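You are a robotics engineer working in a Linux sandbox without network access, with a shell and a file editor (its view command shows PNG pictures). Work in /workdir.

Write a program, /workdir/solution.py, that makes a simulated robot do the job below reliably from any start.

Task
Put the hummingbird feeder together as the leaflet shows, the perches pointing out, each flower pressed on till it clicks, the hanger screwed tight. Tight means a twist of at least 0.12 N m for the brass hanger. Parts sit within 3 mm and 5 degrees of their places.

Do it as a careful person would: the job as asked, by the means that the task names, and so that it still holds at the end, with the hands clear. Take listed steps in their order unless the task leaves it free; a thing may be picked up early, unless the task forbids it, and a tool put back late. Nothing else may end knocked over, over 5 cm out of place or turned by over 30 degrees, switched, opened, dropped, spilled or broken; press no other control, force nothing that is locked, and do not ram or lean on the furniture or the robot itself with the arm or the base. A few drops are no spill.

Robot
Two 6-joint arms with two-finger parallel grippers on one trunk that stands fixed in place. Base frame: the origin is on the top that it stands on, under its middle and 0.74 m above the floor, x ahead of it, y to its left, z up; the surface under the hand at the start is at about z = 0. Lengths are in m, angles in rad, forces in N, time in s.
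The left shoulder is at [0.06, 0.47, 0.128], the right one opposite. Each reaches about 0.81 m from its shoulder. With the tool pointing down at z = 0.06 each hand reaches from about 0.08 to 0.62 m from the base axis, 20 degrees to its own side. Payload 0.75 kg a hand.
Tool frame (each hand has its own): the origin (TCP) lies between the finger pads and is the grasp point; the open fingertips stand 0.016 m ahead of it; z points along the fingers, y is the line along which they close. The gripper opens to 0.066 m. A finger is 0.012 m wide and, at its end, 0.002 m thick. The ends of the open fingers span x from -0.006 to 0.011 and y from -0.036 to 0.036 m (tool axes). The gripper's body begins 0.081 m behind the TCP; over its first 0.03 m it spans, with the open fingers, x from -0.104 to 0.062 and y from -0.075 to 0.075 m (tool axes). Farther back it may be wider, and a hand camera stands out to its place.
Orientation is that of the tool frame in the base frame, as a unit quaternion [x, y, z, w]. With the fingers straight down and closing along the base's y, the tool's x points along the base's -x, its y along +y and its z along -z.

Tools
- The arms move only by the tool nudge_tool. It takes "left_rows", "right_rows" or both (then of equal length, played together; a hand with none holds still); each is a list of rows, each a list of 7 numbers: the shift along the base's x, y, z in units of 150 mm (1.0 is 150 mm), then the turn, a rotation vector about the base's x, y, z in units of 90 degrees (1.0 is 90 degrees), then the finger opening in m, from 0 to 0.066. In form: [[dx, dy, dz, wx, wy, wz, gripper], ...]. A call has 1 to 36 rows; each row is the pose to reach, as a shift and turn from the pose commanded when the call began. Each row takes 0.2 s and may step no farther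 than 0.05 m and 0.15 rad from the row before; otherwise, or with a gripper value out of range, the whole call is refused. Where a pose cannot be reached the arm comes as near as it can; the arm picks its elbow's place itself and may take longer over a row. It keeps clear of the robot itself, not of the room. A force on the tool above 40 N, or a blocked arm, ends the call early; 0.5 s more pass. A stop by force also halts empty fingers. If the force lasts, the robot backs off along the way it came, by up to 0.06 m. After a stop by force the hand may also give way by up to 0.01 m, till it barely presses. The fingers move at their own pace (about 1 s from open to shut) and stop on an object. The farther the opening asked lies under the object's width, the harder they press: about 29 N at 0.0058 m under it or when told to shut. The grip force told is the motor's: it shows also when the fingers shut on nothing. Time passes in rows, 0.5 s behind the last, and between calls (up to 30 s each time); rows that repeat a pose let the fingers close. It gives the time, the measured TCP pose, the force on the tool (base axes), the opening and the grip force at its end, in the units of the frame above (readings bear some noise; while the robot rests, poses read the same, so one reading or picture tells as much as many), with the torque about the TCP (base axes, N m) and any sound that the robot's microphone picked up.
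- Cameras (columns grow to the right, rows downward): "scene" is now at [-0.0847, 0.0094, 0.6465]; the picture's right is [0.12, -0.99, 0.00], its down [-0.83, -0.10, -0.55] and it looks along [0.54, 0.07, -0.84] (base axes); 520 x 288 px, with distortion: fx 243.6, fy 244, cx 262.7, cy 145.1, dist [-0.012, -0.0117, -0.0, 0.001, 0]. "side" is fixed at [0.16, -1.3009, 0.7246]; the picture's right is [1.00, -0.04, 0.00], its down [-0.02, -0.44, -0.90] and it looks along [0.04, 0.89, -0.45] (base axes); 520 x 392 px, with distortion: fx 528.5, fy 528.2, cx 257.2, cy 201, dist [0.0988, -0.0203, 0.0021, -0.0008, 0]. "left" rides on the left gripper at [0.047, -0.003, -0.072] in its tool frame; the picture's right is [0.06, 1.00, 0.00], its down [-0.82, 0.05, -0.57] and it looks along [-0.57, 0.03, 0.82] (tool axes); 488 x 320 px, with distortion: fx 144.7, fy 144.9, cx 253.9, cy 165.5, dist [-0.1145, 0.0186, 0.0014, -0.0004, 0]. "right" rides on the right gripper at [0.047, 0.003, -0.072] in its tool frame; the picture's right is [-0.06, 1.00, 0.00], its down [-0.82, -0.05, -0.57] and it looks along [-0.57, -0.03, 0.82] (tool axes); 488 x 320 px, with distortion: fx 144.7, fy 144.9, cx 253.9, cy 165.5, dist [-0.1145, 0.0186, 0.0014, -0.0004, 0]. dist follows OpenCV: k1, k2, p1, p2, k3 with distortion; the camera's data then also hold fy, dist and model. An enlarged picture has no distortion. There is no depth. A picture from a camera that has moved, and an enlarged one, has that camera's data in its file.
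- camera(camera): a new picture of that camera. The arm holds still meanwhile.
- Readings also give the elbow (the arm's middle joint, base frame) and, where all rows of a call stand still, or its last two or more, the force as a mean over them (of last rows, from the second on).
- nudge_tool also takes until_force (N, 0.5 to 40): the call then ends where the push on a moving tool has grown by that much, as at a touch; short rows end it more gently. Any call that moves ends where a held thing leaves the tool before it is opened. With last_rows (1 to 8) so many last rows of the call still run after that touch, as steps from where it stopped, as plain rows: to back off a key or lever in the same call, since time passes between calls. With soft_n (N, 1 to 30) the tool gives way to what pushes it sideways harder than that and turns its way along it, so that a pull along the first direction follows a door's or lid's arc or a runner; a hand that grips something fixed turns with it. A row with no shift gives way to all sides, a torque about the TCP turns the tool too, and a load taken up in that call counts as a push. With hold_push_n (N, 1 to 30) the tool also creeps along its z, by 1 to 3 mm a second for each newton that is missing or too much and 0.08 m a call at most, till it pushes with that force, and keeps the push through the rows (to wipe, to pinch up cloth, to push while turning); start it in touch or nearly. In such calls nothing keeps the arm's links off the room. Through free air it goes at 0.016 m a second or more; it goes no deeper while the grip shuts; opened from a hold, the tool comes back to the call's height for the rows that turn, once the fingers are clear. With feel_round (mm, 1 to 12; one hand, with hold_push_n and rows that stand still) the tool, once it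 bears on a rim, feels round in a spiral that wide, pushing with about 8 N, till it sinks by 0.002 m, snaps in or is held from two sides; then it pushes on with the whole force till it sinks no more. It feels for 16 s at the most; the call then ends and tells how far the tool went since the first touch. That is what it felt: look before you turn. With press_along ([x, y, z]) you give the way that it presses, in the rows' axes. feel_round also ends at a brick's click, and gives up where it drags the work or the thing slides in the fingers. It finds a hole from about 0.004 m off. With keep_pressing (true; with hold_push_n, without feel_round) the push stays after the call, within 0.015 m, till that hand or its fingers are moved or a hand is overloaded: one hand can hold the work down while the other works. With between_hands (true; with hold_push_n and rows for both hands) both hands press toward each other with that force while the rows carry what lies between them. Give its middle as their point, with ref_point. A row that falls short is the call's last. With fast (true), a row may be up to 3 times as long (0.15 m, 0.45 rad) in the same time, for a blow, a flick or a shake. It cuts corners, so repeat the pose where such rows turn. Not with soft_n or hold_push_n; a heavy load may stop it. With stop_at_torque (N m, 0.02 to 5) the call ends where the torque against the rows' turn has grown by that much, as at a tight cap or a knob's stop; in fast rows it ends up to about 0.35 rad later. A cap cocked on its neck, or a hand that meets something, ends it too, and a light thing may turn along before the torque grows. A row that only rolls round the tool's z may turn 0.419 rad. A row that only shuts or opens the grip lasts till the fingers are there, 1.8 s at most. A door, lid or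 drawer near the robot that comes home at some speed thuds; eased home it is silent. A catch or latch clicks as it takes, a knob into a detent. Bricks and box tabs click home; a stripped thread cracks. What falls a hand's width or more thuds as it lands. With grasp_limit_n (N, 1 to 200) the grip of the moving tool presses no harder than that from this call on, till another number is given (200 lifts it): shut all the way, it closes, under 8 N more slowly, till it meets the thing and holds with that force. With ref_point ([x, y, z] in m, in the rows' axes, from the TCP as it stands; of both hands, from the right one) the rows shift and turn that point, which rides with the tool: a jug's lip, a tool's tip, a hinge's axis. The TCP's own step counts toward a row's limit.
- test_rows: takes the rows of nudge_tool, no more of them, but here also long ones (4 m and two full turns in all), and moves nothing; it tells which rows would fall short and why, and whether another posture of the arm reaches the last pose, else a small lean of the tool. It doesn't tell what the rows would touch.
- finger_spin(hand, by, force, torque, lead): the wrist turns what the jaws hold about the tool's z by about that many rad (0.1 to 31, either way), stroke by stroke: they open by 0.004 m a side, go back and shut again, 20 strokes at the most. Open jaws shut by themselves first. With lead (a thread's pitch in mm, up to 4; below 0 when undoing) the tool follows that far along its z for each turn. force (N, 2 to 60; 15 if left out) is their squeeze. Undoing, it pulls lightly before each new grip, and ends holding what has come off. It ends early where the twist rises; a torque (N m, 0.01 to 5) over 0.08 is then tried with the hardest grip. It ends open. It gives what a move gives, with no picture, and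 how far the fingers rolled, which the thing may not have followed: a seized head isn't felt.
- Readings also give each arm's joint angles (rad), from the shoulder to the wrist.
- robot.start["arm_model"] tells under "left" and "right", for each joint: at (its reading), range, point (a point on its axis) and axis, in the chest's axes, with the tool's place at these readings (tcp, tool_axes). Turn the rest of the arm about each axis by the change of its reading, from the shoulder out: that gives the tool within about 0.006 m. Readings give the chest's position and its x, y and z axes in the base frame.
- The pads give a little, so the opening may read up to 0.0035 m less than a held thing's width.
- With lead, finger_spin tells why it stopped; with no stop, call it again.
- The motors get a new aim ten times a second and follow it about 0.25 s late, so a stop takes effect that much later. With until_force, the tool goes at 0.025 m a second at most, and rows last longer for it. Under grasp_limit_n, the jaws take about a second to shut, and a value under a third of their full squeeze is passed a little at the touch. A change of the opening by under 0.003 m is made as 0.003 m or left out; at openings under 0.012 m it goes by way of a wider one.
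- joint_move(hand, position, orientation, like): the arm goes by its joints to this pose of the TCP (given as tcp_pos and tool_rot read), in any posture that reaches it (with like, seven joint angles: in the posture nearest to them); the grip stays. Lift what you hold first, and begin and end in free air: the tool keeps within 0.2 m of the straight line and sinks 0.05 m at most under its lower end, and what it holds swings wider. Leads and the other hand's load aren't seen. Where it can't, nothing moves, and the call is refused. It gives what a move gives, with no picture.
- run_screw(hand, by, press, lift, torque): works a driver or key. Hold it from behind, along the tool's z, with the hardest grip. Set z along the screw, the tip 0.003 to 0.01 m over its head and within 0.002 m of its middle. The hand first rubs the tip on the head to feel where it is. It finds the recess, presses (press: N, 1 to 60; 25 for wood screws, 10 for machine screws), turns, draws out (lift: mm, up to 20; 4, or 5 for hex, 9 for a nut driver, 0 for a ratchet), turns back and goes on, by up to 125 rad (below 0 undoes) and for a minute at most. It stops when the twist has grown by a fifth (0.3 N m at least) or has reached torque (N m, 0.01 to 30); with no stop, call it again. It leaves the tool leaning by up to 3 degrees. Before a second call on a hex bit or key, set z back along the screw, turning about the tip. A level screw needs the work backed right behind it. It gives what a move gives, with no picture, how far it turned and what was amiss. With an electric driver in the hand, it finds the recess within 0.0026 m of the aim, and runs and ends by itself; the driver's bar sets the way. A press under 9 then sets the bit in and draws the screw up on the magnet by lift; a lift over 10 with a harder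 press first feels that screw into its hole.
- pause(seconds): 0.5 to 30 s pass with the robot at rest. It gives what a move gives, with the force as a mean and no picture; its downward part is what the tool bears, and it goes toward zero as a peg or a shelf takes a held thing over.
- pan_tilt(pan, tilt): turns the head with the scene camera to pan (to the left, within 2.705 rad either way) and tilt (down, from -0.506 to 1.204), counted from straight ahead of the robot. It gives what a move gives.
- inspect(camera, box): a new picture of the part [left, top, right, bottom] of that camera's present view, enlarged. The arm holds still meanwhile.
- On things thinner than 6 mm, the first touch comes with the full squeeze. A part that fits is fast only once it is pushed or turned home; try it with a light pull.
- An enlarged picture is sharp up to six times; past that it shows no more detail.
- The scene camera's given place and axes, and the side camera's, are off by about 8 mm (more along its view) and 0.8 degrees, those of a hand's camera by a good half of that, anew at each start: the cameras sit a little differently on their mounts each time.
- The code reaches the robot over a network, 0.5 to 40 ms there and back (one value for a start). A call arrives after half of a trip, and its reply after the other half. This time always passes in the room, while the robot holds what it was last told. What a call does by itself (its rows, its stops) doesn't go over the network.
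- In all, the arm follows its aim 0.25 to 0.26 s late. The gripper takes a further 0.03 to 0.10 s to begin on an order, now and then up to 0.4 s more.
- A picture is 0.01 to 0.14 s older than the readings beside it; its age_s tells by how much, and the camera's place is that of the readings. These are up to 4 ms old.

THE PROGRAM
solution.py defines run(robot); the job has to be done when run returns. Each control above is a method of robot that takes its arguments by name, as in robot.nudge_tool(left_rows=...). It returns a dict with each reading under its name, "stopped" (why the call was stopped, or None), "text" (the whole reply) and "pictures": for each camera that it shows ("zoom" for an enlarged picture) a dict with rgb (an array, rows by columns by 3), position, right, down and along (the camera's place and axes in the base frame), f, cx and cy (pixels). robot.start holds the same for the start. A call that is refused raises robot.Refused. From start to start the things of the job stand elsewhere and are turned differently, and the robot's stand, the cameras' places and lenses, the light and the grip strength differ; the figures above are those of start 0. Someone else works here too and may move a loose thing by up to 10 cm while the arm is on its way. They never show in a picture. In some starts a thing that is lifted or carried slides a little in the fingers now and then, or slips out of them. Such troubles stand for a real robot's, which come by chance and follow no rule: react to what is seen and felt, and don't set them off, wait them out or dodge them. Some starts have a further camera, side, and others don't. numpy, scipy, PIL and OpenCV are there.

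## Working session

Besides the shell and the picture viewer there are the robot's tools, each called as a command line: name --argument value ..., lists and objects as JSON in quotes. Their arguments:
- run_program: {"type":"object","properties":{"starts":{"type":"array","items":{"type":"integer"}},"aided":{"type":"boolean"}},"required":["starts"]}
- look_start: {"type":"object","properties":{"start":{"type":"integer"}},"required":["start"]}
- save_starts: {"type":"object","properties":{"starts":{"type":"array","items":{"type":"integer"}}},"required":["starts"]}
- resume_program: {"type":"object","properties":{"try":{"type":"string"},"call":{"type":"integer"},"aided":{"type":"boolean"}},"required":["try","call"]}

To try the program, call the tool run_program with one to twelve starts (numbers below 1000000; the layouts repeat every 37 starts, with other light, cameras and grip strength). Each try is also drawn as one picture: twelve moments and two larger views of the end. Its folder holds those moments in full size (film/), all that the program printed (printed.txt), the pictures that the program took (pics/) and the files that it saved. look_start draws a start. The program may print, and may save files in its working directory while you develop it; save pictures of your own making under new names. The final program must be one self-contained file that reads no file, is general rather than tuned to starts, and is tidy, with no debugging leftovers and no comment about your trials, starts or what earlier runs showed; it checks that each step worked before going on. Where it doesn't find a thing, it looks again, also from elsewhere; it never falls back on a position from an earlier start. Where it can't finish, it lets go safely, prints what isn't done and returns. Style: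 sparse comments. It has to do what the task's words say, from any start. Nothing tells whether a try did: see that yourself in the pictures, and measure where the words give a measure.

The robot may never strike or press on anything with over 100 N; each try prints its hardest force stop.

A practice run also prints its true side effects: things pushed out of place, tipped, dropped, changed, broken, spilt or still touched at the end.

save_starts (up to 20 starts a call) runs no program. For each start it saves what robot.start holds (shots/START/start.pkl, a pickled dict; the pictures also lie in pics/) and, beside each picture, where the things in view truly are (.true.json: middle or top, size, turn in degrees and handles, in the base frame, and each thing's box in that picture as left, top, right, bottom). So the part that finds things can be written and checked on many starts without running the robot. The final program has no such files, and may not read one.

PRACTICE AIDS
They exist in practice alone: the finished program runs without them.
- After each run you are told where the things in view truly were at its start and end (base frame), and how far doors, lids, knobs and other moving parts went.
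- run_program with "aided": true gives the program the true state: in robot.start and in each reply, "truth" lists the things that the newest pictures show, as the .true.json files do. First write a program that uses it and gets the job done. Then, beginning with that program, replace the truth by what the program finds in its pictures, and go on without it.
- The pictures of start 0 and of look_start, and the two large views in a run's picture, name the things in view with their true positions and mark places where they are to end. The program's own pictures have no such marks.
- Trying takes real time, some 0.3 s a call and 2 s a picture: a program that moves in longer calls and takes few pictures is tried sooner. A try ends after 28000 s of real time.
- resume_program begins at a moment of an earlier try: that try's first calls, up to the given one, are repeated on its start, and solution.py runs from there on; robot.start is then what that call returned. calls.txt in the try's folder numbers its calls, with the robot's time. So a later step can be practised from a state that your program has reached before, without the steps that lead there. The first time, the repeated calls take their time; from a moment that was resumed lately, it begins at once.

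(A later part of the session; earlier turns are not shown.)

```bash
cd /workdir && cat src/j_job.py
```

```text
class Job:
    def __init__(self, robot):
        self.robot, self.arms = robot, [Arm(robot, "left"), Arm(robot, "right")]
        self.basin, self.placed = None, []
        self.leads, self.blanks, self.fumbles = [], [], []
        self.troubles, self.unsure = 0, None
        self.site, self.moves = None, 0
        self.hanger_free, self.silent = False, 0
        self.mishaps = (Trouble, robot.Refused, ValueError, cv2.error)

    # What is known of the feeder.

    def feeder(self, loose=()):
        """The model of all that is together, but for the kinds named."""
        model = BASIN.model
        for kind, goal in self.placed:
            model = model if kind in loose else model.plus(kind.model, goal)
        return model

    def mounted(self, kinds, basin):
        return [(kind.model, basin @ goal) for kind, goal in self.placed if kind in kinds]

    def solid(self, above=0.0):
        if self.basin is None:
            return NOTHING
        P = apply(self.basin, np.vstack([BASIN.points] + [apply(goal, kind.points) for kind, goal in self.placed]))
        return P[P[:, 2] > above]

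    def tall(self):
        return self.solid(32)[::2]

    def free_seats(self, kind):
        taken = [goal[:3, 3] for other, goal in self.placed if other is kind]
        return [seat for seat in kind.seats if all(norm(seat[:3, 3] - p) > 20 for p in taken)]

    def use(self, arm):
        for other in self.arms:
            if other is not arm:
                other.park(self.tall())
        return arm

    def arm_for(self, point):
        arms = sorted((arm for arm in self.arms if arm.known), key=lambda arm: norm(flat(point) - arm.shoulder))
        change = self.troubles % 3 == 2 and norm(flat(point) - arms[-1].shoulder) < 540
        return self.use(arms[-1] if change else arms[0])

    # Looking.

    def fit_feeder(self, pic, at=None):
        """The basin's fit in a picture, near its known pose or about a point."""
        model = self.feeder([GASKET])
        if at is None:
            return follow_basin(pic.behind(*self.mounted([GASKET], self.basin)), model, self.basin)
        return search_basin(pic, model, at, 0 if self.basin is None else bearing(self.basin[:, 0]))

    def feeder_spots(self, top):
        return top.spots(BASIN if self.free_seats(COVER) else COVER, 3)

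    def scene_picture(self, P):
        return enlarged(self.robot, "scene", self.eye, self.eye.pixels(P))

    def survey(self):
        """Look over the table with the arms out of the way."""
        self.use(None)
        self.pics = [self.scene_picture([(x + a, y + b, 15) for a in (0, 260) for b in (0, 520)])
                     for x in (20, 250) for y in (-500, 0)]
        self.top, self.seen = TopView(self.pics, *TABLE), self.basin
        for at in self.feeder_spots(self.top):
            fit = self.fit_feeder(self.scene_picture(ball(at, 140)), at)
            if fit.score > 0.5:
                self.seen = fit.W
                if self.basin is None or norm(flat(fit.W[:3, 3] - self.basin[:3, 3])) > 30:
                    self.basin = pose(flat(fit.W[:3, 3]), rot(Z * bearing(fit.W[:, 0])))
                return

    def sweep(self):
        """Pictures of the table from the hands' cameras, for what the head cannot see."""
        for x, y in ((150, 290), (380, 300), (300, 60), (380, -200), (150, -230)):
            at = np.array([x, y, 15.0])
            arm = self.arm_for(at)
            arm.opening = 66
            arm.travel(arm.facing(at, 340, bearing(arm.shoulder - at)), self.tall())
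            yield arm.picture(ball(at, 190)), at

    def loose_spots(self, kind, pics, low, high, basin):
        alike = [other for other in STEPS if {other.colour, kind.colour} in ({kind.colour}, {"yellow", "brass"})]
        rod = [(BASIN.model, basin)] if kind.colour in ("yellow", "brass") and self.free_seats(COVER) else []
        return TopView([pic.behind(*self.mounted(alike, basin), *rod) for pic in pics], low, high).spots(kind)

    def places(self, kind):
        """Where to look for a loose part: first where one was seen, then anew, then from elsewhere."""
        def fresh(spots):
            return [at for at in spots if all(other is not kind or norm(at - p) > 14 for other, p in self.blanks)]

        while self.leads:
            yield self.leads.pop(0)
        self.survey()
        self.leads = fresh(self.loose_spots(kind, self.pics, *TABLE, self.seen))
        self.leads.sort(key=lambda at: sum(norm(flat(at - T[:3, 3])) < 30 for T in self.fumbles) // 2
                        + (norm(flat(at - self.seen[:3, 3])) < 115))
        while self.leads:
            yield self.leads.pop(0)
        for pic, at in self.sweep():
            yield from fresh(self.loose_spots(kind, [pic], at - 210, at + 210, self.basin))[:3]
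        self.blanks = []

    def study(self, arm, kind, at):
        """A close look at a place. Gives the fit of a part of this kind, or None."""
        arm.opening, reach = 66, kind.radius + 45
        arm.travel(arm.facing(at, 185 + 0.8 * kind.radius, bearing(arm.shoulder - at)), self.tall())
        pic = arm.picture(ball(at, reach))
        spots = self.loose_spots(kind, [pic], at - reach - 20, at + reach + 20, self.basin)
        for spot in sorted(spots[:3], key=lambda spot: norm(spot - at))[:2]:
            on_feeder = norm(flat(spot - self.basin[:3, 3])) < 110
            guessed = guesses(pic, kind, spot, (5, 22, 38, 60) if on_feeder else (5,))
            if guessed:
                other = self.second_look(arm, pic, apply(guessed[0][0], kind.mark), kind.radius + 22)
                fit = identify([pic, other], kind, guessed)
                if fit is not None and all(norm(apply(W, kind.mark) - apply(fit.W, kind.mark)) > 13
                                           for _, W in self.mounted([kind], self.basin)):
                    return fit

    def second_look(self, arm, pic, point, radius):
        """Another picture of a point, from well to one side of the first."""
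        sight = pic.place[:3, 3] - point
        for yaw, tilt in ((0, 28), (50, 22), (-50, 22), (0, -33), (100, 15), (-100, 15), (0, 45), (60, -30), (-60, -30)):
            T = arm.facing(point, norm(sight), camera_side(pic.tool) + yaw * DEG, tilt * DEG)
            apart = angle(sight, (T @ arm.mount)[:3, 3] - point)
            if apart > 22 * DEG and arm.lowest(T) > 44 and arm.room(T, self.tall()) > 12 and arm.admits(T):
                arm.travel(T, self.tall())
                break
        return arm.picture(ball(point, radius))

    def find(self, kind):
        for at in self.places(kind):
            arm = self.arm_for(at)
            fit = self.study(arm, kind, at)
            if fit is not None:
                return arm, fit
            self.blanks.append((kind, at))
        raise Trouble(f"no {kind.name} is in sight")

    def locate(self, arm, pic):
        """Take the basin's pose from a picture; if it is not there, search in a wider one."""
        fit = self.fit_feeder(pic)
        if fit.score < 0.6:
            middle = apply(self.basin, BASIN.mark)
            wide = arm.picture(ball(middle, 240)).behind(*pic.hidden[1:2] if arm.load else ())
            spots = self.feeder_spots(TopView([wide], middle - 220, middle + 220))
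            fit = max([fit] + [self.fit_feeder(wide, at) for at in [middle] + spots[:2]], key=worth)
            if fit.score < 0.6:
                raise Trouble("the basin is not where it was")
        self.basin = fit.W
        return fit

    def check_load(self, arm):
        load = arm.load
        if abs(arm.gap - load.hold.width + 1) > 4:
            raise Trouble(f"the {load.kind.name} has left the fingers")
        pic = arm.picture(ball(apply(arm.tool @ load.H, load.kind.mark), min(load.kind.radius, 76) + 4))
        fit = fit_load(pic, load)
        if fit.score < 0.55:
            raise Trouble(f"the {load.kind.name} sits badly in the fingers")
        load.H = inv(pic.tool) @ fit.W

    def seat_of(self, kind, W, seats):
        """The pose on one of these seats that a part has, in the basin's axes, or None."""
        for seat in seats:
            off = difference(self.basin @ seat, W)
            spin = wrap(bearing((inv(self.basin @ seat) @ W)[:, 0]), 2 * np.pi / kind.spins) if kind.spins < 5 else 0
            lean = angle(W[:3, 2], self.basin[:3, 2])
            if norm(off[:2]) < 2.8 and abs(off[2]) < 5 and abs(spin) < 3.6 * DEG and lean < (4 if kind.radius > 50 else 8) * DEG:
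                return seat @ turn(Z * bearing((inv(self.basin @ seat) @ W)[:, 0]))

    def inspect(self, arm, kind, goal):
        """Look at a seat. Gives the pose of the part on it, or None."""
        point = apply(self.basin @ goal, kind.mark)
        arm.opening = 66
        arm.travel(arm.facing(point, 150 + 0.8 * kind.radius, camera_side(arm.tool)), self.tall())
        pic = arm.picture(ball(point, kind.radius + 40))
        self.locate(arm, pic.behind((kind.model, self.basin @ goal)))
        fit = max((follow_part(pic.behind((self.feeder(), self.basin)), kind, self.basin @ goal @ turn(Z * a * DEG))
                   for a in range(0, 180, 30 if kind is HANGER else 180)), key=worth)
        seat = min(kind.seats, key=lambda seat: norm(seat[:3, 3] - goal[:3, 3]))
        return self.seat_of(kind, fit.W, [seat]) if fit.score > 0.55 else None

    def confirm(self, kind):
        """Count the part on the seat last worked on, if it sits well. Else that is the next place to look at."""
        arm, goal, snaps = self.unsure
        found = self.inspect(self.use(arm), kind, goal)
        for _ in range(2):
            if found is not None and kind is FLOWER and arm.snaps == snaps and not self.press_flower(arm, found):
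                found = self.inspect(arm, kind, goal)
        if found is not None and kind is HANGER:
            self.tighten(arm, found)
        self.unsure = None
        if found is None:
            print(f"No {kind.name} sits well on the seat.")
            self.leads = [apply(self.basin @ goal, kind.mark)]
            return False
        self.placed.append((kind, found))
        self.silent += kind is FLOWER and arm.snaps == snaps
        return True

    # Handling.

    def choose(self, arm, kind, fit, aims):
        """The best grasp that serves the first aim that any grasp serves, and that aim."""
        ranked = ranked_grasps(arm, self.top, fit.pics[0], kind, fit.W)
        solid, barred = NOTHING if kind is BASIN else self.solid(), []

        def like(T, others, degrees):
            return sum(norm(T[:3, 3] - V[:3, 3]) < 15 and norm(twist(T, V)[3:]) < degrees * DEG for V in others)

        ranked.sort(key=lambda entry: entry[0] + 2 * like(entry[2].tool(fit.W), self.fumbles, 22))
        for aim in aims:
            serves = {}
            for _, number, grasp in ranked:
                T = grasp.tool(fit.W)
                if serves.get(number) is False or like(T, barred, 14) or arm.joints_for(T) is None:
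                    continue
                arm.opening = grasp.opening
                if number not in serves:
                    serves[number] = aim(arm, grasp) is not None
                if serves[number] and gripper(grasp.opening).distance(apply(inv(T), solid)) > 0.5:
                    if arm.admits(backed(T, 45), T):
                        return grasp, aim
                    barred.append(T)
        raise Trouble(f"there is no way to take the {kind.name}")

    def pick(self, arm, grasp, W):
        kind, T = grasp.kind, grasp.tool(W)
        self.fumbles.append(T)
        arm.opening = grasp.opening
        back = max(40, 28 - apply(grasp.H, kind.points)[:, 2].min())
        arm.travel(arm.within_reach(backed(T, back)), np.vstack([self.tall(), apply(W, kind.points[::4])]))
        pic = arm.picture(ball(apply(W, kind.mark), kind.radius + 8))
        fit = self.fit_feeder(pic) if kind is BASIN else follow_part(pic, kind, W)
        if fit.score < 0.5:
            raise Trouble(f"the {kind.name} is not where it was")
        if kind is not PERCH:
            moved = pose(fit.W[:3, 3], align(W[:3, 2], fit.W[:3, 2]) @ W[:3, :3])
            grasp = Grasp(kind, grasp.hold, grasp.H @ inv(moved) @ fit.W)
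        T = grasp.tool(fit.W)
        arm.move(backed(T, back - 4), backed(T, 14), step=20)
        arm.settle(backed(T, 14), 0.8, 3)
        arm.move(T, step=5, free=False)
        if arm.miss(T) @ T[:3, 2] > 2:
            arm.move(backed(T, -1), free=False)
            if arm.miss(T) @ T[:3, 2] > grasp.hold.depth + 1.5:
                raise Trouble(f"the fingers do not get round the {kind.name}")
            arm.send([arm.q])
        arm.grip(0)
        if abs(arm.gap - grasp.hold.width + 1) > 3.5:
            raise Trouble(f"the fingers did not get the {kind.name}")
        slid = apply(inv(arm.tool) @ fit.W, grasp.point) - grasp.hold.pads
        grasp.H = pose(slid * [1, 0, 1]) @ grasp.H
        arm.load = grasp
        arm.move(raised(arm.tool, 26), step=9, free=False)
        self.fumbles.pop()

    def unhand(self, arm, opening):
        arm.opening, arm.load = min(66, opening), None
        arm.send([arm.q] * (2 + int((opening - arm.gap) / 12)))

    def release(self, arm, back=38):
        self.unhand(arm, arm.gap + 10)
        arm.move(arm.within_reach(backed(arm.tool, back)), step=13, free=False)

    def touch_down(self, arm, T):
        """Lower the load till the table bears it, and let go."""
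        arm.move(raised(T, 8), step=15)
        for height in range(2, -14, -3):
            arm.move(raised(T, height), free=False, step=3)
            if -arm.miss(T)[2] - height > 3:
                break
        W = arm.tool @ arm.load.H
        self.release(arm)
        return W

    def standing(self, arm, grasp, upright=True):
        return set_down_pose(arm, self.top, grasp, free_spot(arm, self.top, self.basin), self.solid(), upright)

    def lying(self, arm, grasp):
        return self.standing(arm, grasp, False)

    def put_aside(self, arm, aims):
        kind = arm.load.kind
        T = next((T for T in (aim(arm, arm.load) for aim in aims) if T is not None), None)
        if T is None:
            raise Trouble(f"there is no place to put the {kind.name} down")
        arm.travel(raised(T, 30), self.tall())
        self.leads.insert(0, flat(apply(self.touch_down(arm, T), kind.mark)) + 15 * Z)

    def goal_for(self, arm, grasp, slack=9):
        return placement(arm, grasp, self.basin, self.free_seats(grasp.kind), self.solid(), slack)

    def vantage(self, arm, T):
        """A pose near T from which the camera sees the seat and the feeder past the load."""
        kind, hover, back = arm.load.kind, raised(T, arm.load.kind.clear), -heading(camera_side(T))
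        mouth, best = apply(T @ arm.load.H, Z * (kind.entry + 2)), (-1, hover)
        for shift in [back * d for d in (0, 25, 50, 90, 140)] + [np.cross(back, Z) * d for d in (110, -110, 190, -190)]:
            V = pose(shift) @ hover
            if arm.room(V, self.tall()) > 8 and np.isfinite(arm.strain(V)):
                pic = arm.view(copy.copy(arm.lens), V).behind((kind.model, V @ arm.load.H))
                seen = min(Outline(pic, self.feeder(), self.basin).share, 0.45) + 0.3 * pic.clear(mouth[None])[0]
                if seen - norm(shift) / 900 > best[0] and arm.admits(V):
                    best = (seen - norm(shift) / 900, V)
        return best[1]

    def lower(self, arm, T, offsets):
        """Feel the load down to T. False if it catches on the rim of its seat at each of these offsets."""
        kind = arm.load.kind

        def height():
            return -arm.miss(T)[2]

        for offset in offsets:
            aim = pose(rot(Z * camera_side(T)) @ (*offset, 0)) @ T
            arm.move(raised(aim, kind.entry + 3.5), step=12)
            arm.settle(raised(aim, kind.entry + 3.5), 0.5)
            for depth in (2.5, 6):
                arm.move(raised(aim, kind.entry - depth), step=2, free=False)
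            if height() < kind.entry - 3:
                return True
            arm.move(raised(aim, kind.entry + 3.5), free=False)
        return False

    def seat(self, arm, T):
        """Push the load home. From here on it is never lifted unseen, for it may have snapped fast."""
        arm.load = None
        arm.move(raised(T, 1), step=4, free=False)
        arm.move(raised(T, -3), step=2, free=False)
        for force in (8, 13):
            if -arm.miss(T)[2] > 2:
                arm.press(force)

    def press_flower(self, arm, goal):
        """Bear on the flower's top with the fingertips till it snaps."""
        top, snaps = apply(self.basin @ goal, 22 * Z), arm.snaps
        poses = (downward(top, bearing(top - self.basin[:3, 3]) + yaw * DEG) @ pose(-TIPS) for yaw in (0, 180, 30, -30))
        T = min((arm.within_reach(raised(T, 30), top) for T in poses), key=lambda T: angle(T[:3, 2], -Z) + arm.strain(T) / 4)
        T = pose(top - apply(T, TIPS)) @ T
        arm.opening = 16
        arm.travel(raised(T, 25), self.tall())
        arm.move(raised(T, 6), step=10)
        arm.settle(raised(T, 6), 1.0, 3)
        arm.move(raised(T, -3), step=3, free=False)
        for force in (8, 14, 19, 23, 27, 30):
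            if arm.snaps == snaps and arm.force[2] < 36:
                arm.press(force)
        self.release(arm)
        return arm.snaps > snaps

    def tighten(self, arm, goal):
        """Turn the hanger by its ring till it is tight. The fingertips bear on its knob, which holds the feeder still."""
        def above(height, roll):
            p = apply(self.basin, goal[:3, 3] * Z + height * Z) + TIPS[2] * Z
            q = arm.joints_for(downward(p, bearing(arm.shoulder - p)))
            if q is None:
                raise Trouble("the hanger is out of reach")
            return arm.chain.forward(np.r_[q[:5], sense * roll] + arm.offsets)

        def first_roll(ring):
            lead = (ring - bearing(above(20, -2.85)[:, 0])) % np.pi
            return -2.85 + (np.pi - lead + 0.2) * (lead > 1.15)

        sense, twists = -np.sign(arm.chain.links(arm.q)[2][5, 2]), []
        roll, arm.opening = first_roll(bearing((self.basin @ goal)[:, 0])), 46
        arm.travel(above(92, roll), self.tall())
        arm.settle(above(92, roll), 1.5)
        try:
            for _ in range(10):
                arm.move(above(23, roll), step=15)
                pic = arm.picture(ball(apply(self.basin, 30 * Z), 95))
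                self.locate(arm, pic.behind((HANGER.bounds, self.basin @ goal)))
                arm.settle(above(20, roll), 0.6)
                arm.grip(0)
                arm.move(above(12, roll), step=3, free=False)
                for to in [roll, *np.linspace(roll, 2.85, int((2.85 - roll) / 0.36) + 2)]:
                    twists.append(arm.roll(sense * to, 18))
                    idle = np.clip(max(twists[:10]), 0.08, 0.2)
                    if twists[-1] > idle + 0.24 or min(twists[-5:]) > idle + 0.12:
                        return
                roll = first_roll(bearing(arm.tool[:, 0]) + 0.3)
                self.unhand(arm, 46)
                arm.move(above(23, 2.85), step=5, free=False)
            raise Trouble("the hanger does not get tight")
        finally:
            self.unhand(arm, 46)
            arm.move(raised(arm.tool, 85), step=15, free=False)

    def insert(self, arm):
        """Bring the load onto a free seat, still gripped. Gives its pose in the basin's axes."""
        kind = arm.load.kind
        taps = [[(0, 0), (0, 0)], [(0.8, 0), (-0.8, 0)], [(0, 0.8), (0, -0.8)], [(1.5, 0), (-1.5, 0), (0, 0)]]
        for _ in range(len(taps) + 2):
            goal = self.goal_for(arm, arm.load, slack=4)
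            if goal is None or not taps:
                break
            planned = self.basin @ goal @ inv(arm.load.H)
            arm.travel(self.vantage(arm, planned), self.tall())
            self.check_load(arm)
            near = apply(self.basin, goal[:3, 3] * [0.5, 0.5, 0] + 30 * Z)
            self.locate(arm, arm.picture(ball(near, 95)).behind((kind.model, arm.tool @ arm.load.H)))
            T = self.basin @ goal @ inv(arm.load.H)
            if norm(twist(planned, T)[:3]) > 15 or norm(twist(planned, T)[3:]) > 8 * DEG:
                continue
            arm.travel(raised(T, kind.clear), self.tall())
            if kind.clear > kind.entry + 40:
                arm.settle(raised(T, kind.clear), 1.0, 2)
            self.unsure = (arm, goal, arm.snaps)
            if self.lower(arm, T, taps.pop(0)):
                return goal, T
            arm.move(raised(T, kind.clear), step=15)
        raise Trouble(f"the {kind.name} does not go onto its seat")

    def fit_one(self, kind):
        """One go at putting a part on. If it lies badly for that, it is only laid out better."""
        if self.unsure:
            self.survey()
            if self.confirm(kind):
                return
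        self.site_basin()
        arm, fit = self.find(kind)
        seated = self.seat_of(kind, fit.W, self.free_seats(kind))
        if seated is not None:
            self.unsure = (arm, seated, arm.snaps)
            if self.confirm(kind):
                return
        aside = [self.standing, self.lying]
        grasp, aim = self.choose(arm, kind, fit, [functools.partial(self.goal_for, slack=18), self.goal_for] + aside)
        self.pick(arm, grasp, fit.W)
        if aim in aside:
            self.check_load(arm)
            return self.put_aside(arm, aside)
        goal, T = self.insert(arm)
        self.seat(arm, T)
        self.release(arm, 88 if kind is HANGER else 38)
        self.confirm(kind)

    def recover(self):
        """Put down what a hand still holds and get both hands clear."""
        for arm in self.arms:
            with contextlib.suppress(*self.mishaps):
                if arm.load and arm.gap > 3:
                    arm.move(arm.within_reach(raised(arm.tool, arm.load.kind.clear)), free=False, step=15)
                    self.put_aside(arm, [self.standing, self.lying])
            with contextlib.suppress(*self.mishaps):
                if arm.load or not arm.parked and arm.lowest(arm.tool) < 130:
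                    self.release(arm)

    def persist(self, done, action, tries):
        for _ in range(tries):
            if done():
                return
            try:
                action()
            except self.mishaps as trouble:
                print("Trying again:", trouble)
                self.troubles, self.leads = self.troubles + 1, []
                self.recover()
        if not done():
            raise Trouble("too many attempts have failed")

    # The steps.

    def learn_arm(self):
        """Calibrate one more arm, the nearer to the basin first."""
        if any(arm.known for arm in self.arms):
            self.site_basin()
        self.basin = None
        self.survey()
        if self.basin is None:
            raise Trouble("the basin is not in sight")
        arm = min((arm for arm in self.arms if not arm.known), key=lambda arm: norm(self.basin[:3, 3] - arm.shoulder))
        self.basin = calibrate(self.use(arm), self.basin)

    def site_basin(self):
        """Carry the basin to a better place, if there is one and the cover is not yet on."""
        stayed = self.site is not None and norm(flat(self.basin[:3, 3] - self.site)) < 25
        if stayed or self.moves == 4 or not self.free_seats(COVER):
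            return
        self.survey()
        bare = TopView([pic.behind(*self.mounted(STEPS, self.seen)) for pic in self.pics], *TABLE)
        site = basin_site(self.arms, bare, self.seen)
        if site is not None:
            self.moves += 1
            arm, middle = self.arm_for(self.basin[:3, 3]), apply(self.basin, BASIN.mark)
            arm.travel(arm.facing(middle, 260, bearing(arm.shoulder - middle)), self.tall())
            fit = self.locate(arm, arm.picture(ball(middle, 120)))
            grasp, _ = self.choose(arm, BASIN, fit, [lambda arm, grasp: arm.joints_for(raised(site @ inv(grasp.H), 45))])
            self.pick(arm, grasp, fit.W)
            T = site @ inv(arm.load.H)
            arm.move(raised(arm.tool, 12), raised(T, 38), step=20)
            self.basin = self.touch_down(arm, T)
        self.site = self.basin[:3, 3]

    def free_hanger(self):
        """Lay the hanger elsewhere if it touches a part that is needed before it."""
        arm, fit = self.find(HANGER)
        pic, near = fit.pics[0], (apply(fit.W, HANGER.points)[:, None] + ball(0, 4)).reshape(-1, 3)
        others = np.max([tint(pic, kind.colour) for kind in (PERCH, GASKET, MOAT)], 0)
        if (sample(others, pic.pixels(near)[None, ::3]) > 0.6).mean() > 0.002:
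            self.pick(arm, self.choose(arm, HANGER, fit, [self.lying])[0], fit.W)
            self.check_load(arm)
            self.put_aside(arm, [self.lying])
        self.hanger_free = True

    def prepare(self):
        self.use(None)
        self.robot.pan_tilt(pan=0.0, tilt=1.05)
        self.eye = Picture(self.robot.camera(camera="scene")["pictures"]["scene"])
        self.persist(lambda: all(arm.known for arm in self.arms), self.learn_arm, 9)
        with contextlib.suppress(Trouble):
            self.persist(lambda: self.hanger_free, self.free_hanger, 3)

    def step(self, kind):
        self.leads = []
        self.persist(lambda: not self.free_seats(kind), lambda: self.fit_one(kind), 3 * len(kind.seats) + 6)

    def review(self, kind):
        """Look at the parts of a kind once more, and put back any that has come off."""
        arm, goals = self.use(self.arms[0]), [goal for other, goal in self.placed if other is kind]
        for goal in goals:
            self.placed = [entry for entry in self.placed if entry[1] is not goal]
            self.unsure = (arm, goal, arm.snaps)
            self.persist(lambda: not self.unsure, lambda: self.confirm(kind), 3)
        self.step(kind)

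    def finish(self):
        self.recover()
        for arm in self.arms:
            with contextlib.suppress(*self.mishaps):
                arm.park(self.tall())
        missing = [f"{len(self.free_seats(kind))} {kind.name}" for kind in STEPS if self.free_seats(kind)]
        if self.silent:
            missing.append(f"{self.silent} flower not heard to click")
        print("Not done: " + ", ".join(missing) if missing else "Done: the feeder is together and the hanger is tight.")
```

```bash
cd /workdir && cat src/c_picture.py src/d_fit.py src/g_sight.py src/z_run.py
```

```text
class Picture:
    """One picture with its lens. `place` is the camera's pose; `hidden` lists models in the way, with their poses."""

    def __init__(self, data):
        self.rgb = np.asarray(data["rgb"])
        self.height, self.width = self.rgb.shape[:2]
        self.f = float(data["f"])
        self.K = np.array([[self.f, 0, data["cx"]], [0, data.get("fy", self.f), data["cy"]], [0, 0, 1]], float)
        self.dist = np.array(data.get("dist", np.zeros(5)), float)
        self.place = pose(np.array(data["position"]) * 1000, frame(data["along"], data["right"]))
        self.smooth = cv2.GaussianBlur(self.rgb.astype(np.float32), (0, 0), 0.7)
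        self.tints, self.hidden = {}, []

    def project(self, P):
        P = np.atleast_2d(P)
        z = np.maximum(P[:, 2], 0.35 * np.hypot(P[:, 0], P[:, 1]) + 1e-6)
        x, y = P[:, 0] / z, P[:, 1] / z
        if self.dist.any():
            k1, k2, p1, p2, k3 = self.dist
            r = x * x + y * y
            x, y = x * k + 2 * p1 * x * y + p2 * (r + 2 * x * x), y * k + 2 * p2 * x * y + p1 * (r + 2 * y * y)
        return np.column_stack([x * self.K[0, 0] + self.K[0, 2], y * self.K[1, 1] + self.K[1, 2]])

    def rays(self, uv):
        uv = np.asarray(uv, float).reshape(-1, 1, 2)
        xy = cv2.undistortPointsIter(uv, self.K, self.dist, None, None, (cv2.TERM_CRITERIA_COUNT, 30, 0))[:, 0]
        return unit(np.column_stack([xy, np.ones(len(xy))]))

    def pixels(self, P):
        return self.project(apply(inv(self.place), P))

    def ground(self, uv, z):
        dirs = self.rays(uv) @ self.place[:3, :3].T
        return self.place[:3, 3] + dirs * ((z - self.place[2, 3]) / np.minimum(dirs[:, 2], -0.05))[:, None]

    def depth(self, P, things, grow):
        """How far the lines of sight to these points run before they meet one of the things."""
        far = np.full(len(P), np.inf)
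        for model, T in things:
            eye, Q = apply(inv(T), self.place[:3, 3]), apply(inv(T), P)
            far = np.minimum(far, first_hit(model.shapes, eye, unit(Q - eye), grow))
        return far

    def clear(self, P):
        """Which of these points nothing hides."""
        return self.depth(P, self.hidden, 0.6) > norm(P - self.place[:3, 3])

    def scale(self, point):
        """Pixels to the millimetre."""
        return self.f / norm(point - self.place[:3, 3])

    def behind(self, *things):
        """The same picture with more things in the way."""
        pic = copy.copy(self)
        pic.hidden = self.hidden + list(things)
        return pic

    def shows(self, uv, border=0):
        return ((uv >= border) & (uv <= np.array([self.width, self.height]) - 1 - border)).all(1)


def sample(image, uv):
    uv = np.asarray(uv, np.float32)
    return cv2.remap(image, uv[..., 0], uv[..., 1], cv2.INTER_LINEAR, borderMode=cv2.BORDER_REPLICATE)


def enlarged(robot, camera, lens, uv):
    size = np.array([lens.width, lens.height])
    low, high = np.clip(uv.min(0), 0, size), np.clip(uv.max(0), 0, size)
    half = size / 2 * np.clip(((high - low) / size).max(), 1 / 6, 1)
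    middle = np.clip((low + high) / 2, half, size - half)
    reply = robot.inspect(camera=camera, box=[int(round(v)) for v in (*(middle - half), *(middle + half))])
    return Picture(reply["pictures"]["zoom"])


def ball(centre, radius):
    return centre + radius * unit([(x, y, z) for x in (-1, 0, 1) for y in (-1, 0, 1) for z in (-1, 0, 1)])
def ramp(v, lo, hi):
    return np.clip((v - lo) / (hi - lo), 0, 1)


def tint(pic, name):
    """How well each pixel suits a part's colour, from 0 to 1."""
    if name not in pic.tints:
        h, s, v = np.moveaxis(cv2.cvtColor(pic.smooth / 255, cv2.COLOR_RGB2HSV), 2, 0)

        def hue(mid, full, none):
            return ramp(np.abs(wrap(h - mid, 360)), none, full)

        if name == "red":
            out = hue(-8, 15, 23) * ramp(s, 0.15, 0.35) * ramp(v, 0.05, 0.12)
        elif name == "yellow":
            out = hue(52, 12, 20) * ramp(s, 0.42, 0.62) * ramp(v, 0.1, 0.25)
        elif name == "brass":
            out = hue(45, 14, 24) * ramp(s, 0.48, 0.68) * ramp(v, 0.08, 0.2)
        elif name == "gilt":
            out = hue(45, 16, 30) * (ramp(s, 0.35, 0.7) / 2 + ramp(pic.smooth[..., 1] - pic.smooth[..., 2], 20, 130) * 1.3)
        elif name == "green":
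            out = hue(112, 30, 45) * ramp(s, 0.25, 0.42)
        elif name == "teal":
            out = hue(174, 14, 26) * ramp(s, 0.25, 0.45) * ramp(v, 0.1, 0.25)
        elif name == "blue":
            out = hue(212, 14, 22) * ramp(s, 0.28, 0.42)
        elif name == "brown":
            out = hue(19, 5, 9) * ramp(s, 0.3, 0.42)
        elif name == "wood":
            out = hue(38, 16, 26) * ramp(s, 0.14, 0.22)
        elif name == "dark":
            out = ramp(v, 0.5, 0.2) * ramp(s * v, 0.16, 0.08)
        elif name == "dim":
            r, g, b = np.moveaxis(pic.smooth + 25, 2, 0)
            out = 1.2 * (1 - v) + 5 * np.minimum((np.minimum(r, b) * 3 + np.maximum(r, b)) / (4 * g), 1.05)
        elif name == "slate":
            r, g, b = np.moveaxis(pic.smooth + 25, 2, 0)
            out = ramp((r + b) / (2 * g), 0.96, 0.99) * ramp(np.abs(r - b) / g, 0.26, 0.14) * ramp(g, 200, 160)
        else:
            out = ramp(pic.smooth.min(2) / 255, 0.3, 1.0) * 2.5
        pic.tints[name] = out.astype(np.float32)
    return pic.tints[name]


class Outline:
    """The edges that a picture should show of a model at the pose W."""

    def __init__(self, pic, model, W, spacing=4.0):
        self.pic, T = pic, inv(pic.place) @ W
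        eye = inv(T)[:3, 3]
        pixel = norm(eye) / pic.f
        P, D, side, owner = model.edges(eye, spacing * pixel, 1.5 * pixel)
        Q, D = apply(T, P), D @ T[:3, :3].T
        uv = pic.project(Q)
        keep = pic.shows(uv, 3) & (Q[:, 2] > 15) & pic.clear(apply(W, P))
        self.share = (keep & (side != 0)).sum() / max(1, (side != 0).sum())
        P, Q, D, uv, side = P[keep], Q[keep], D[keep], uv[keep], side[keep]
        self.P, self.uv, self.outer, self.colours = P, uv, side != 0, np.array(model.colours)[owner[keep]]
        self.tangent = unit(pic.project(Q + 0.05 * D) - uv)
        away = pic.project(Q + 0.05 * unit(np.cross(D, Q)) * np.where(side < 0, -1, 1)[:, None]) - uv
        self.normal = self.tangent[:, ::-1] * [1, -1]
        self.normal *= np.sign((self.normal * away).sum(1))[:, None]

    def search(self, reach):
        """Find the places and strengths of the best steps in the picture across each edge point."""
        s = np.arange(-reach - 3, reach + 4)
        grid = self.uv[:, None] + s[None, :, None] * self.normal[:, None]
        line = sum(sample(self.pic.smooth, grid + k * self.tangent[:, None]) for k in (-1.3, 0, 1.3)) / 3
        step = norm(line[:, 2:] - line[:, :-2])
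        a, b, c = step[:, 1:-3], step[:, 2:-2], step[:, 3:-1]
        strength = np.where((b >= a) & (b > c), b * b / (b * b + 14.0 ** 2), 0)
        place = s[3:-3] + 0.5 * (a - c) / np.minimum(a - 2 * b + c, -1e-6) * (strength > 0)
        own = np.zeros(grid.shape[:2])
        for colour in set(self.colours):
            own[self.colours == colour] = sample(tint(self.pic, colour), grid[self.colours == colour])
        drop = ramp(own[:, 1:-5] - own[:, 5:-1], -0.02, 0.2)
        strength = strength * np.where(self.outer[:, None], 0.08 + drop, 0.6)
        best = np.argsort(-strength, 1)[:, :6]
        self.steps, self.strength = np.take_along_axis(place, best, 1), np.take_along_axis(strength, best, 1)

    def pull(self, W, blur, swell):
        """Normal equations for a shift and turn of the model in its own axes. The outline may be `swell` pixels too wide."""
        T = inv(self.pic.place) @ W
        Q = apply(T, self.P)
        uv = self.pic.project(Q)
        G = np.column_stack([((self.pic.project(Q + 0.01 * a) - uv) * self.normal).sum(1) for a in T[:3, :3].T]) * 100
        spread = uv - uv.mean(0)
        J = np.column_stack([G, np.cross(self.P, G), (spread * self.normal).sum(1) / norm(spread).mean()])
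        off = self.steps - ((uv - self.uv) * self.normal).sum(1)[:, None]
        self.met = np.minimum(1, (self.strength * np.exp(-0.5 * (off / 1.2) ** 2)).max(1) / 0.5)
        share = self.strength * np.exp(-0.5 * (off / blur) ** 2)
        total = share.sum(1) + 1e-9
        weight = total / (total + 0.15) * np.minimum(1, total + 0.3) * min(1, 80 / len(total)) / (0.5 * blur) ** 2
        H, g = J.T @ (J * weight[:, None]), J.T @ (weight * (share * off).sum(1) / total)
        tie = H[:6, 6] / (H[6, 6] + swell ** -2)
        return H[:6, :6] - np.outer(tie, H[6, :6]), g[:6] - tie * g[6]


def nudged(T, d):
    """T shifted and turned by d, in its own axes."""
    return T @ pose(d[:3], rot(d[3:]))


def difference(A, B):
    """The nudge from A to B."""
    off = inv(A) @ B
    return np.r_[off[:3, 3], rotvec(off)]


def trust(shift, degrees, R=np.eye(3), at=(0, 0, 0)):
    """Weights for a prior with these spreads of the point `at`, along and about the axes R."""
    lever = np.eye(6)
    lever[:3, 3:] = np.cross(np.eye(3), at).T
    root = np.kron(np.eye(2), R.T) @ lever / np.r_[np.broadcast_to(shift, 3), np.broadcast_to(degrees, 3) * DEG][:, None]
    return root.T @ root


class Fit:
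    """A model's edges pulled onto those of some pictures. `score` is the share of its outline that was met.

    The prior holds the weights of six deviations from `expected`, the first guess if there is none.
    The cameras of all pictures but the first may be a little off their places."""

    def __init__(self, pics, model, W, reach, prior, expected=None, swell=0.01):
        expected = W if expected is None else expected
        self.pics, self.model = pics, model
        self.W, self.score, self.inner, self.share = W, 0.0, 0.0, 0.0
        drift = np.zeros(3 + 3 * len(pics))
        moves = np.tile(np.eye(6, len(drift)), (len(pics), 1, 1))
        for k in range(1, len(pics)):
            moves[k, :3, 3 + 3 * k:6 + 3 * k] = np.eye(3)
        damping = np.diag(np.r_[[0.02] * 3, [30] * 3, np.full(len(drift) - 6, 1.5)])
        for span, blurs in ((reach, np.geomspace(reach / 2, 2, 6)), (5, (2, 1.5, 1.2, 1, 1)), (3, (1, 0.8, 0.8))):
            lines = [(Outline(pic, model, nudged(W, S @ drift)), S) for pic, S in zip(pics, moves)]
            lines = [(line, S) for line, S in lines if line.outer.sum() >= 8]
            if not lines:
                return
            for line, _ in lines:
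                line.search(int(span))
            for blur in blurs:
                A = damping + moves[0].T @ prior @ moves[0]
                b = moves[0].T @ prior @ difference(W, expected) - damping @ drift
                for line, S in lines:
                    H, g = line.pull(nudged(W, S @ drift), blur, swell)
                    A, b = A + S.T @ H @ S, b + S.T @ g
                step = np.linalg.solve(A, b)
                W, drift[6:] = nudged(W, step[:6]), drift[6:] + step[6:]
        lines = [line for line, _ in lines]
        self.W, self.weights, self.share = W, H, max(line.share for line in lines)
        self.score = np.mean([line.met[line.outer].mean() for line in lines])
        self.inner = np.mean([line.met[~line.outer].sum() / max(8, (~line.outer).sum()) for line in lines])


def slide(pic, model, W, reach):
    """Swing the model across the picture to where its outline suits its colour best."""
    line = Outline(pic, model, W, spacing=6.0)
    if line.outer.sum() < 8:
        return W, 0.0
    stride = max(1.5, reach / 14)
    s = np.arange(-14, 15) * stride
    shifts, score = np.stack(np.meshgrid(s, s), -1).reshape(-1, 1, 2), 0
    for colour in set(line.colours[line.outer]):
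        own = cv2.GaussianBlur(tint(pic, colour), (0, 0), stride * 0.7)
        mine = line.outer & (line.colours == colour)
        uv, out = line.uv[mine] + shifts, 1.5 * stride * line.normal[mine]
        score += np.clip(sample(own, uv - out) - sample(own, uv + out), -0.2, 0.6).sum(1) / 0.6 / line.outer.sum()
    best = np.argmax(score * (1 - 0.1 * (norm(shifts[:, 0]) / reach) ** 2))
    a, b = pic.rays(line.uv.mean(0) + [(0, 0), shifts[best, 0]]) @ pic.place[:3, :3].T
    eye, middle = pic.place[:3, 3], apply(W, line.P.mean(0))
    return pose((align(a, b) - np.eye(3)) @ (middle - eye)) @ W, score[best]
TABLE = ((20, -500), (510, 520))
# The ring in which a part's colour should show, and the one in which it should not.
BLOTS = {BASIN: (0, 64, 99, 101), COVER: (0, 68, 85, 95), GASKET: (61, 72, 42, 52), MOAT: (0, 22, 45, 55),
         FLOWER: (0, 15, 45, 55), PERCH: (0, 9, 45, 55), GUARD: (0, 7, 17, 23), HANGER: (0, 10, 45, 55)}


class TopView:
    """Pictures redrawn as if seen from straight above, at the height of the parts."""

    STEP = 1.5

    def __init__(self, pics, low, high, z=15.0):
        self.low = np.array(low[:2], float)
        grid = np.meshgrid(*(np.arange(a, b, self.STEP) for a, b in zip(low[:2], high[:2])), indexing="ij")
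        self.P = np.stack([*grid, np.full(grid[0].shape, z)], -1)
        self.smooth, self.tints = np.full(self.P.shape, (115, 130, 120), np.float32), {}
        P = self.P.reshape(-1, 3)
        for pic in pics:
            uv = pic.pixels(P)
            seen = pic.shows(uv, 1)
            seen[seen] = np.isinf(pic.depth(P[seen], pic.hidden, 3.5))
            seen = seen.reshape(grid[0].shape)
            self.smooth[seen] = sample(pic.smooth, uv.reshape(*seen.shape, 2))[seen]

    def pixels(self, P):
        return ((P[..., :2] - self.low) / self.STEP)[..., ::-1]

    def ring(self, inner, outer):
        s = np.arange(-int(outer / self.STEP), int(outer / self.STEP) + 1) * self.STEP
        r = np.hypot(*np.meshgrid(s, s))
        return ((r >= inner) & (r <= outer)).astype(np.uint8)

    def mean(self, image, inner, outer):
        ring = self.ring(inner, outer)
        return cv2.filter2D(image, -1, ring / ring.sum(), borderType=cv2.BORDER_REPLICATE)

    def heights(self):
        things = cv2.morphologyEx(ramp(clutter(self), 0.3, 0.7), cv2.MORPH_OPEN, self.ring(0, 2))
        return cv2.dilate(np.maximum(10 * tint(self, "wood"), 36 * things), self.ring(0, 14))

    def distances(self, taken):
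        return np.minimum(cv2.distanceTransform((~taken).astype(np.uint8), cv2.DIST_L2, 5), 1e3) * self.STEP

    def spots(self, kind, count=8):
        """Where a part of this kind may be, the likeliest place first."""
        own, sizes = tint(self, kind.colour), BLOTS[kind]
        if sizes[1] < 30:
            large = self.distances(own < 0.4) > sizes[1] + 13
            own = own * (self.distances(large) > sizes[1] + 22)
        if kind is PERCH:
            own = cv2.morphologyEx(own, cv2.MORPH_CLOSE, self.ring(0, 6))
        outside = cv2.dilate(self.mean(own, 0, 5), self.ring(*sizes[2:])) if kind is BASIN else self.mean(own, *sizes[2:])
        likely = (self.mean(own, *sizes[:2]) - outside) * (self.P[..., 0] < 500 - sizes[1])
        if kind is HANGER:
            loop = self.mean(own, 10, 15) - self.mean(own, 0, 8.5) - self.mean(own, 19, 24)
            likely *= 0.3 + ramp(cv2.dilate(loop, self.ring(44, 62)), 0.2, 0.45)
        for body, radius in (((0, 0, 0), 65), ((60, 470, 0), 100), ((60, -470, 0), 100)):
            likely[norm(flat(self.P) - body) < radius] = 0
        likely, found = likely * (likely >= cv2.dilate(likely, self.ring(0, 10))), []
        while len(found) < count and likely.max() > 0.1:
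            found.append(self.P.reshape(-1, 3)[likely.argmax()])
            likely[norm(self.P - found[-1]) < (42 if kind is PERCH else max(1.7 * sizes[1], 25))] = 0
        return found


def clutter(pic):
    return np.max([tint(pic, name) for name in ("red", "yellow", "brass", "green", "teal", "blue", "dark", "brown")], 0)


def attitudes(kind):
    """The ways a part may lie, each with a handicap for being unlikely and the degrees that it may be off."""
    def all_round(count, tip=0, spin=0, handicap=0.0, period=360, spread=12):
        R = rot(Y * tip * DEG) @ rot(Z * spin * DEG)
        return [(rot(Z * DEG * period * k / count) @ R, handicap, spread) for k in range(count)]

    if kind is PERCH:
        ways = [(0, 0, 0), (20, 0, 0.02), (-22, 0, 0.02), (20, 90, 0.02), (20, -90, 0.02), (-157, 0, 0.06),
                (50, 0, 0.08), (75, 0, 0.08), (-55, 0, 0.08), (-90, 0, 0.08), (70, 90, 0.08), (70, -90, 0.08)]
        return sum((all_round(24, *way) for way in ways), [])
    if kind is FLOWER:
        return (all_round(5, period=72, spread=2) + all_round(5, 180, 0, 0.05, 72, 2) + all_round(20, 77, 0, 0.02)
                + all_round(20, 72, 36, 0.02) + all_round(12, 25, 0, 0.08) + all_round(12, 50, 0, 0.06)
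                + all_round(12, 105, 0, 0.06))
    if kind is GUARD:
        return (all_round(1, spread=2) + all_round(1, 180, 0, 0.05, spread=2) + all_round(20, 78, 0, 0.03)
                + all_round(12, 35, 0, 0.12) + all_round(12, 112, 0, 0.1))
    if kind is HANGER:
        return sum((all_round(36, 98, spin) for spin in (0, 45, 90, 135)), all_round(8, period=180, spread=2))
    if kind is MOAT:
        return all_round(1, spread=4) + all_round(6, 168, 0, 0.08) + all_round(16, 82, 0, 0.08) + all_round(8, 25, 0, 0.06)
    return all_round(1, spread=5) + all_round(8, 22, 0, 0.06)


def by_holes(pic, W):
    """The cover's pose, turned so that its holes lie where it is least red."""
    holes = np.array([46 * heading(k * np.pi / 2) + 4 * heading(j * np.pi / 3) + 9.5 * Z for k in range(4) for j in range(6)])
    turned = [W @ turn(Z * a * DEG) for a in range(-44, 46, 2)]
    return min(turned, key=lambda V: sample(pic.smooth[..., 0] - pic.smooth[..., 1], pic.pixels(apply(V, holes))[None]).sum())


def worth(fit):
    return fit.score + 0.4 * fit.inner


def polish(pics, kind, W, prior, reach=3.0):
    swell = 200 / kind.radius ** 2 if len(pics) > 1 else 0.01
    fit = Fit(pics, kind.model, W, np.clip(reach * pics[0].scale(W[:3, 3]), 6, 18), prior, swell=swell)
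    if kind is COVER:
        W = fit.W = by_holes(pics[0], fit.W)
    return Fit(pics, kind.model, fit.W, 6, prior, W, swell)


def guesses(pic, kind, at, floors):
    """Poses that a part whose bulk shows at a point may have, each with its prior and handicap."""
    trials, uv = [], pic.pixels(at)
    marks = [kind.mark] + {PERCH: [29 * X + 3 * Z], HANGER: [54 * Z]}.get(kind, [])
    for floor, mark, (R, handicap, spread) in itertools.product(floors, marks, attitudes(kind)):
        height = (R @ mark)[2] - kind.lowest(pose(R=R)) + floor
        W, score = slide(pic, kind.model, pose(pic.ground(uv, height)[0] - R @ mark, R), 11 * pic.scale(at))
        trials.append((score - handicap + 0.15 * (spread < 6), handicap, spread, W))
    found, tried = [], []
    for score, handicap, spread, W in sorted(trials, key=lambda trial: -trial[0]):
        if len(tried) == 10 or score < 0.12:
            break
        if sum(angle(W[:3, 2], V[:3, 2]) < 0.4 for V in tried) < 3:
            tried.append(W)
            prior = trust(10, [spread, spread, 12], at=kind.mark)
            fit = polish([pic], kind, W, prior)
            if fit.score > 0.58 and fit.share > 0.4:
                found.append((worth(fit) - handicap, fit.W, prior, handicap))
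    return [guess[1:] for guess in sorted(found, key=lambda guess: -guess[0])[:6]]


def triangulated(pics, kind, W):
    """W, moved along the first picture's line of sight to where the second one shows the part."""
    V = slide(pics[1], kind.model, W, 13 * pics[1].scale(W[:3, 3]))[0]
    a, b = apply(W, kind.mark), apply(V, kind.mark)
    u, v = unit(a - pics[0].place[:3, 3]), unit(b - pics[1].place[:3, 3])
    return pose(u * np.linalg.lstsq(np.column_stack([u, -v]), b - a, rcond=None)[0][0]) @ W


def identify(pics, kind, guessed):
    """The guess that suits two pictures best, fitted to both, or None."""
    fits = []
    for W, prior, handicap in guessed:
        for start in (W, triangulated(pics, kind, W)):
            fit = polish(pics, kind, start, prior)
            if fit.score > 0.66 and kind.lowest(fit.W) > -6:
                fits.append((worth(fit) - handicap, fit))
    return max(fits, key=lambda pair: pair[0])[1] if fits else None


def follow_part(pic, kind, W):
    """A part's fit near a pose that was seen before. Its height and lean are taken to be much the same."""
    prior = trust([10, 10, 0.5], [1.5, 1.5, 12], W[:3, :3].T, kind.mark)
    slid = slide(pic, kind.model, W, 7 * pic.scale(W[:3, 3]))[0]
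    return max((polish([pic], kind, start, prior, 2.0) for start in (W, raised(slid, W[2, 3] - slid[2, 3]))), key=worth)


def follow_basin(pic, model, W):
    """The basin's fit, with what is on it, near a pose that was seen before."""
    def fitted(start, degrees=0):
        prior, start = trust([8, 8, 4], [0.4, 0.4, 5]), start @ turn(Z * degrees * DEG)
        rough = Fit([pic], model, start, np.clip(4 * pic.scale(W[:3, 3]), 8, 18), prior)
        return Fit([pic], model, rough.W, 5, prior, start)

    best = fitted(W)
    if best.score < 0.85:
        slid = slide(pic, model, W, 16 * pic.scale(W[:3, 3]))[0]
        best = max([best] + [fitted(slid, degrees) for degrees in (0, -6, 6)], key=worth)
    return best


def search_basin(pic, model, at, yaw):
    """The basin's fit about a point, however it is turned."""
    starts = [slide(pic, model, pose(flat(at), rot(Z * (yaw + a * DEG))), 25 * pic.scale(at)) for a in range(-40, 46, 5)]
    starts = sorted(starts, key=lambda start: -start[1])[:3]
    return max((follow_basin(pic, model, W) for W, _ in starts), key=worth)


def fit_load(pic, load):
    """The held part's fit. The jaws leave it free only to slide along their faces and to swing about their line."""
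    kind, W = load.kind, pic.tool @ load.H
    line = load.H[:3, :3].T @ Y
    loose = kind is FLOWER
    prior = trust([2, 1 if loose else 0.3, 1.5], [4 if loose else 1, 4, 1 if kind is PERCH else 10],
                  frame(Z, np.cross(line, Z)), load.point)
    reach = np.clip(2.5 * pic.scale(W[:3, 3]), 8, 20)
    best = Fit([pic], kind.model, W, reach, prior)
    if worth(best) < 1.0 and best.score < 0.92:
        moves = [(0, 0, 0, a) for a in (-12, 12, -25, 25, -42, 42)] + [(3, 0, 0, 0), (-3, 0, 0, 0), (0, 0, 3.5, 0)]
        for *shift, degrees in moves:
            start = swung(pose(pic.tool[:3, :3] @ shift) @ W, pic.tool[:3, 1] * degrees * DEG, apply(W, load.point))
            fit = Fit([pic], kind.model, Fit([pic], kind.model, start, reach, prior).W, 8, prior)
            best = fit if worth(fit) > worth(best) + 0.06 and fit.score > best.score - 0.05 else best
    return best
def run(robot):
    job = Job(robot)
    try:
        job.prepare()
        for kind in STEPS:
            job.step(kind)
        job.review(PERCH)
    except job.mishaps as trouble:
        print("Giving up:", trouble)
    job.finish()
```

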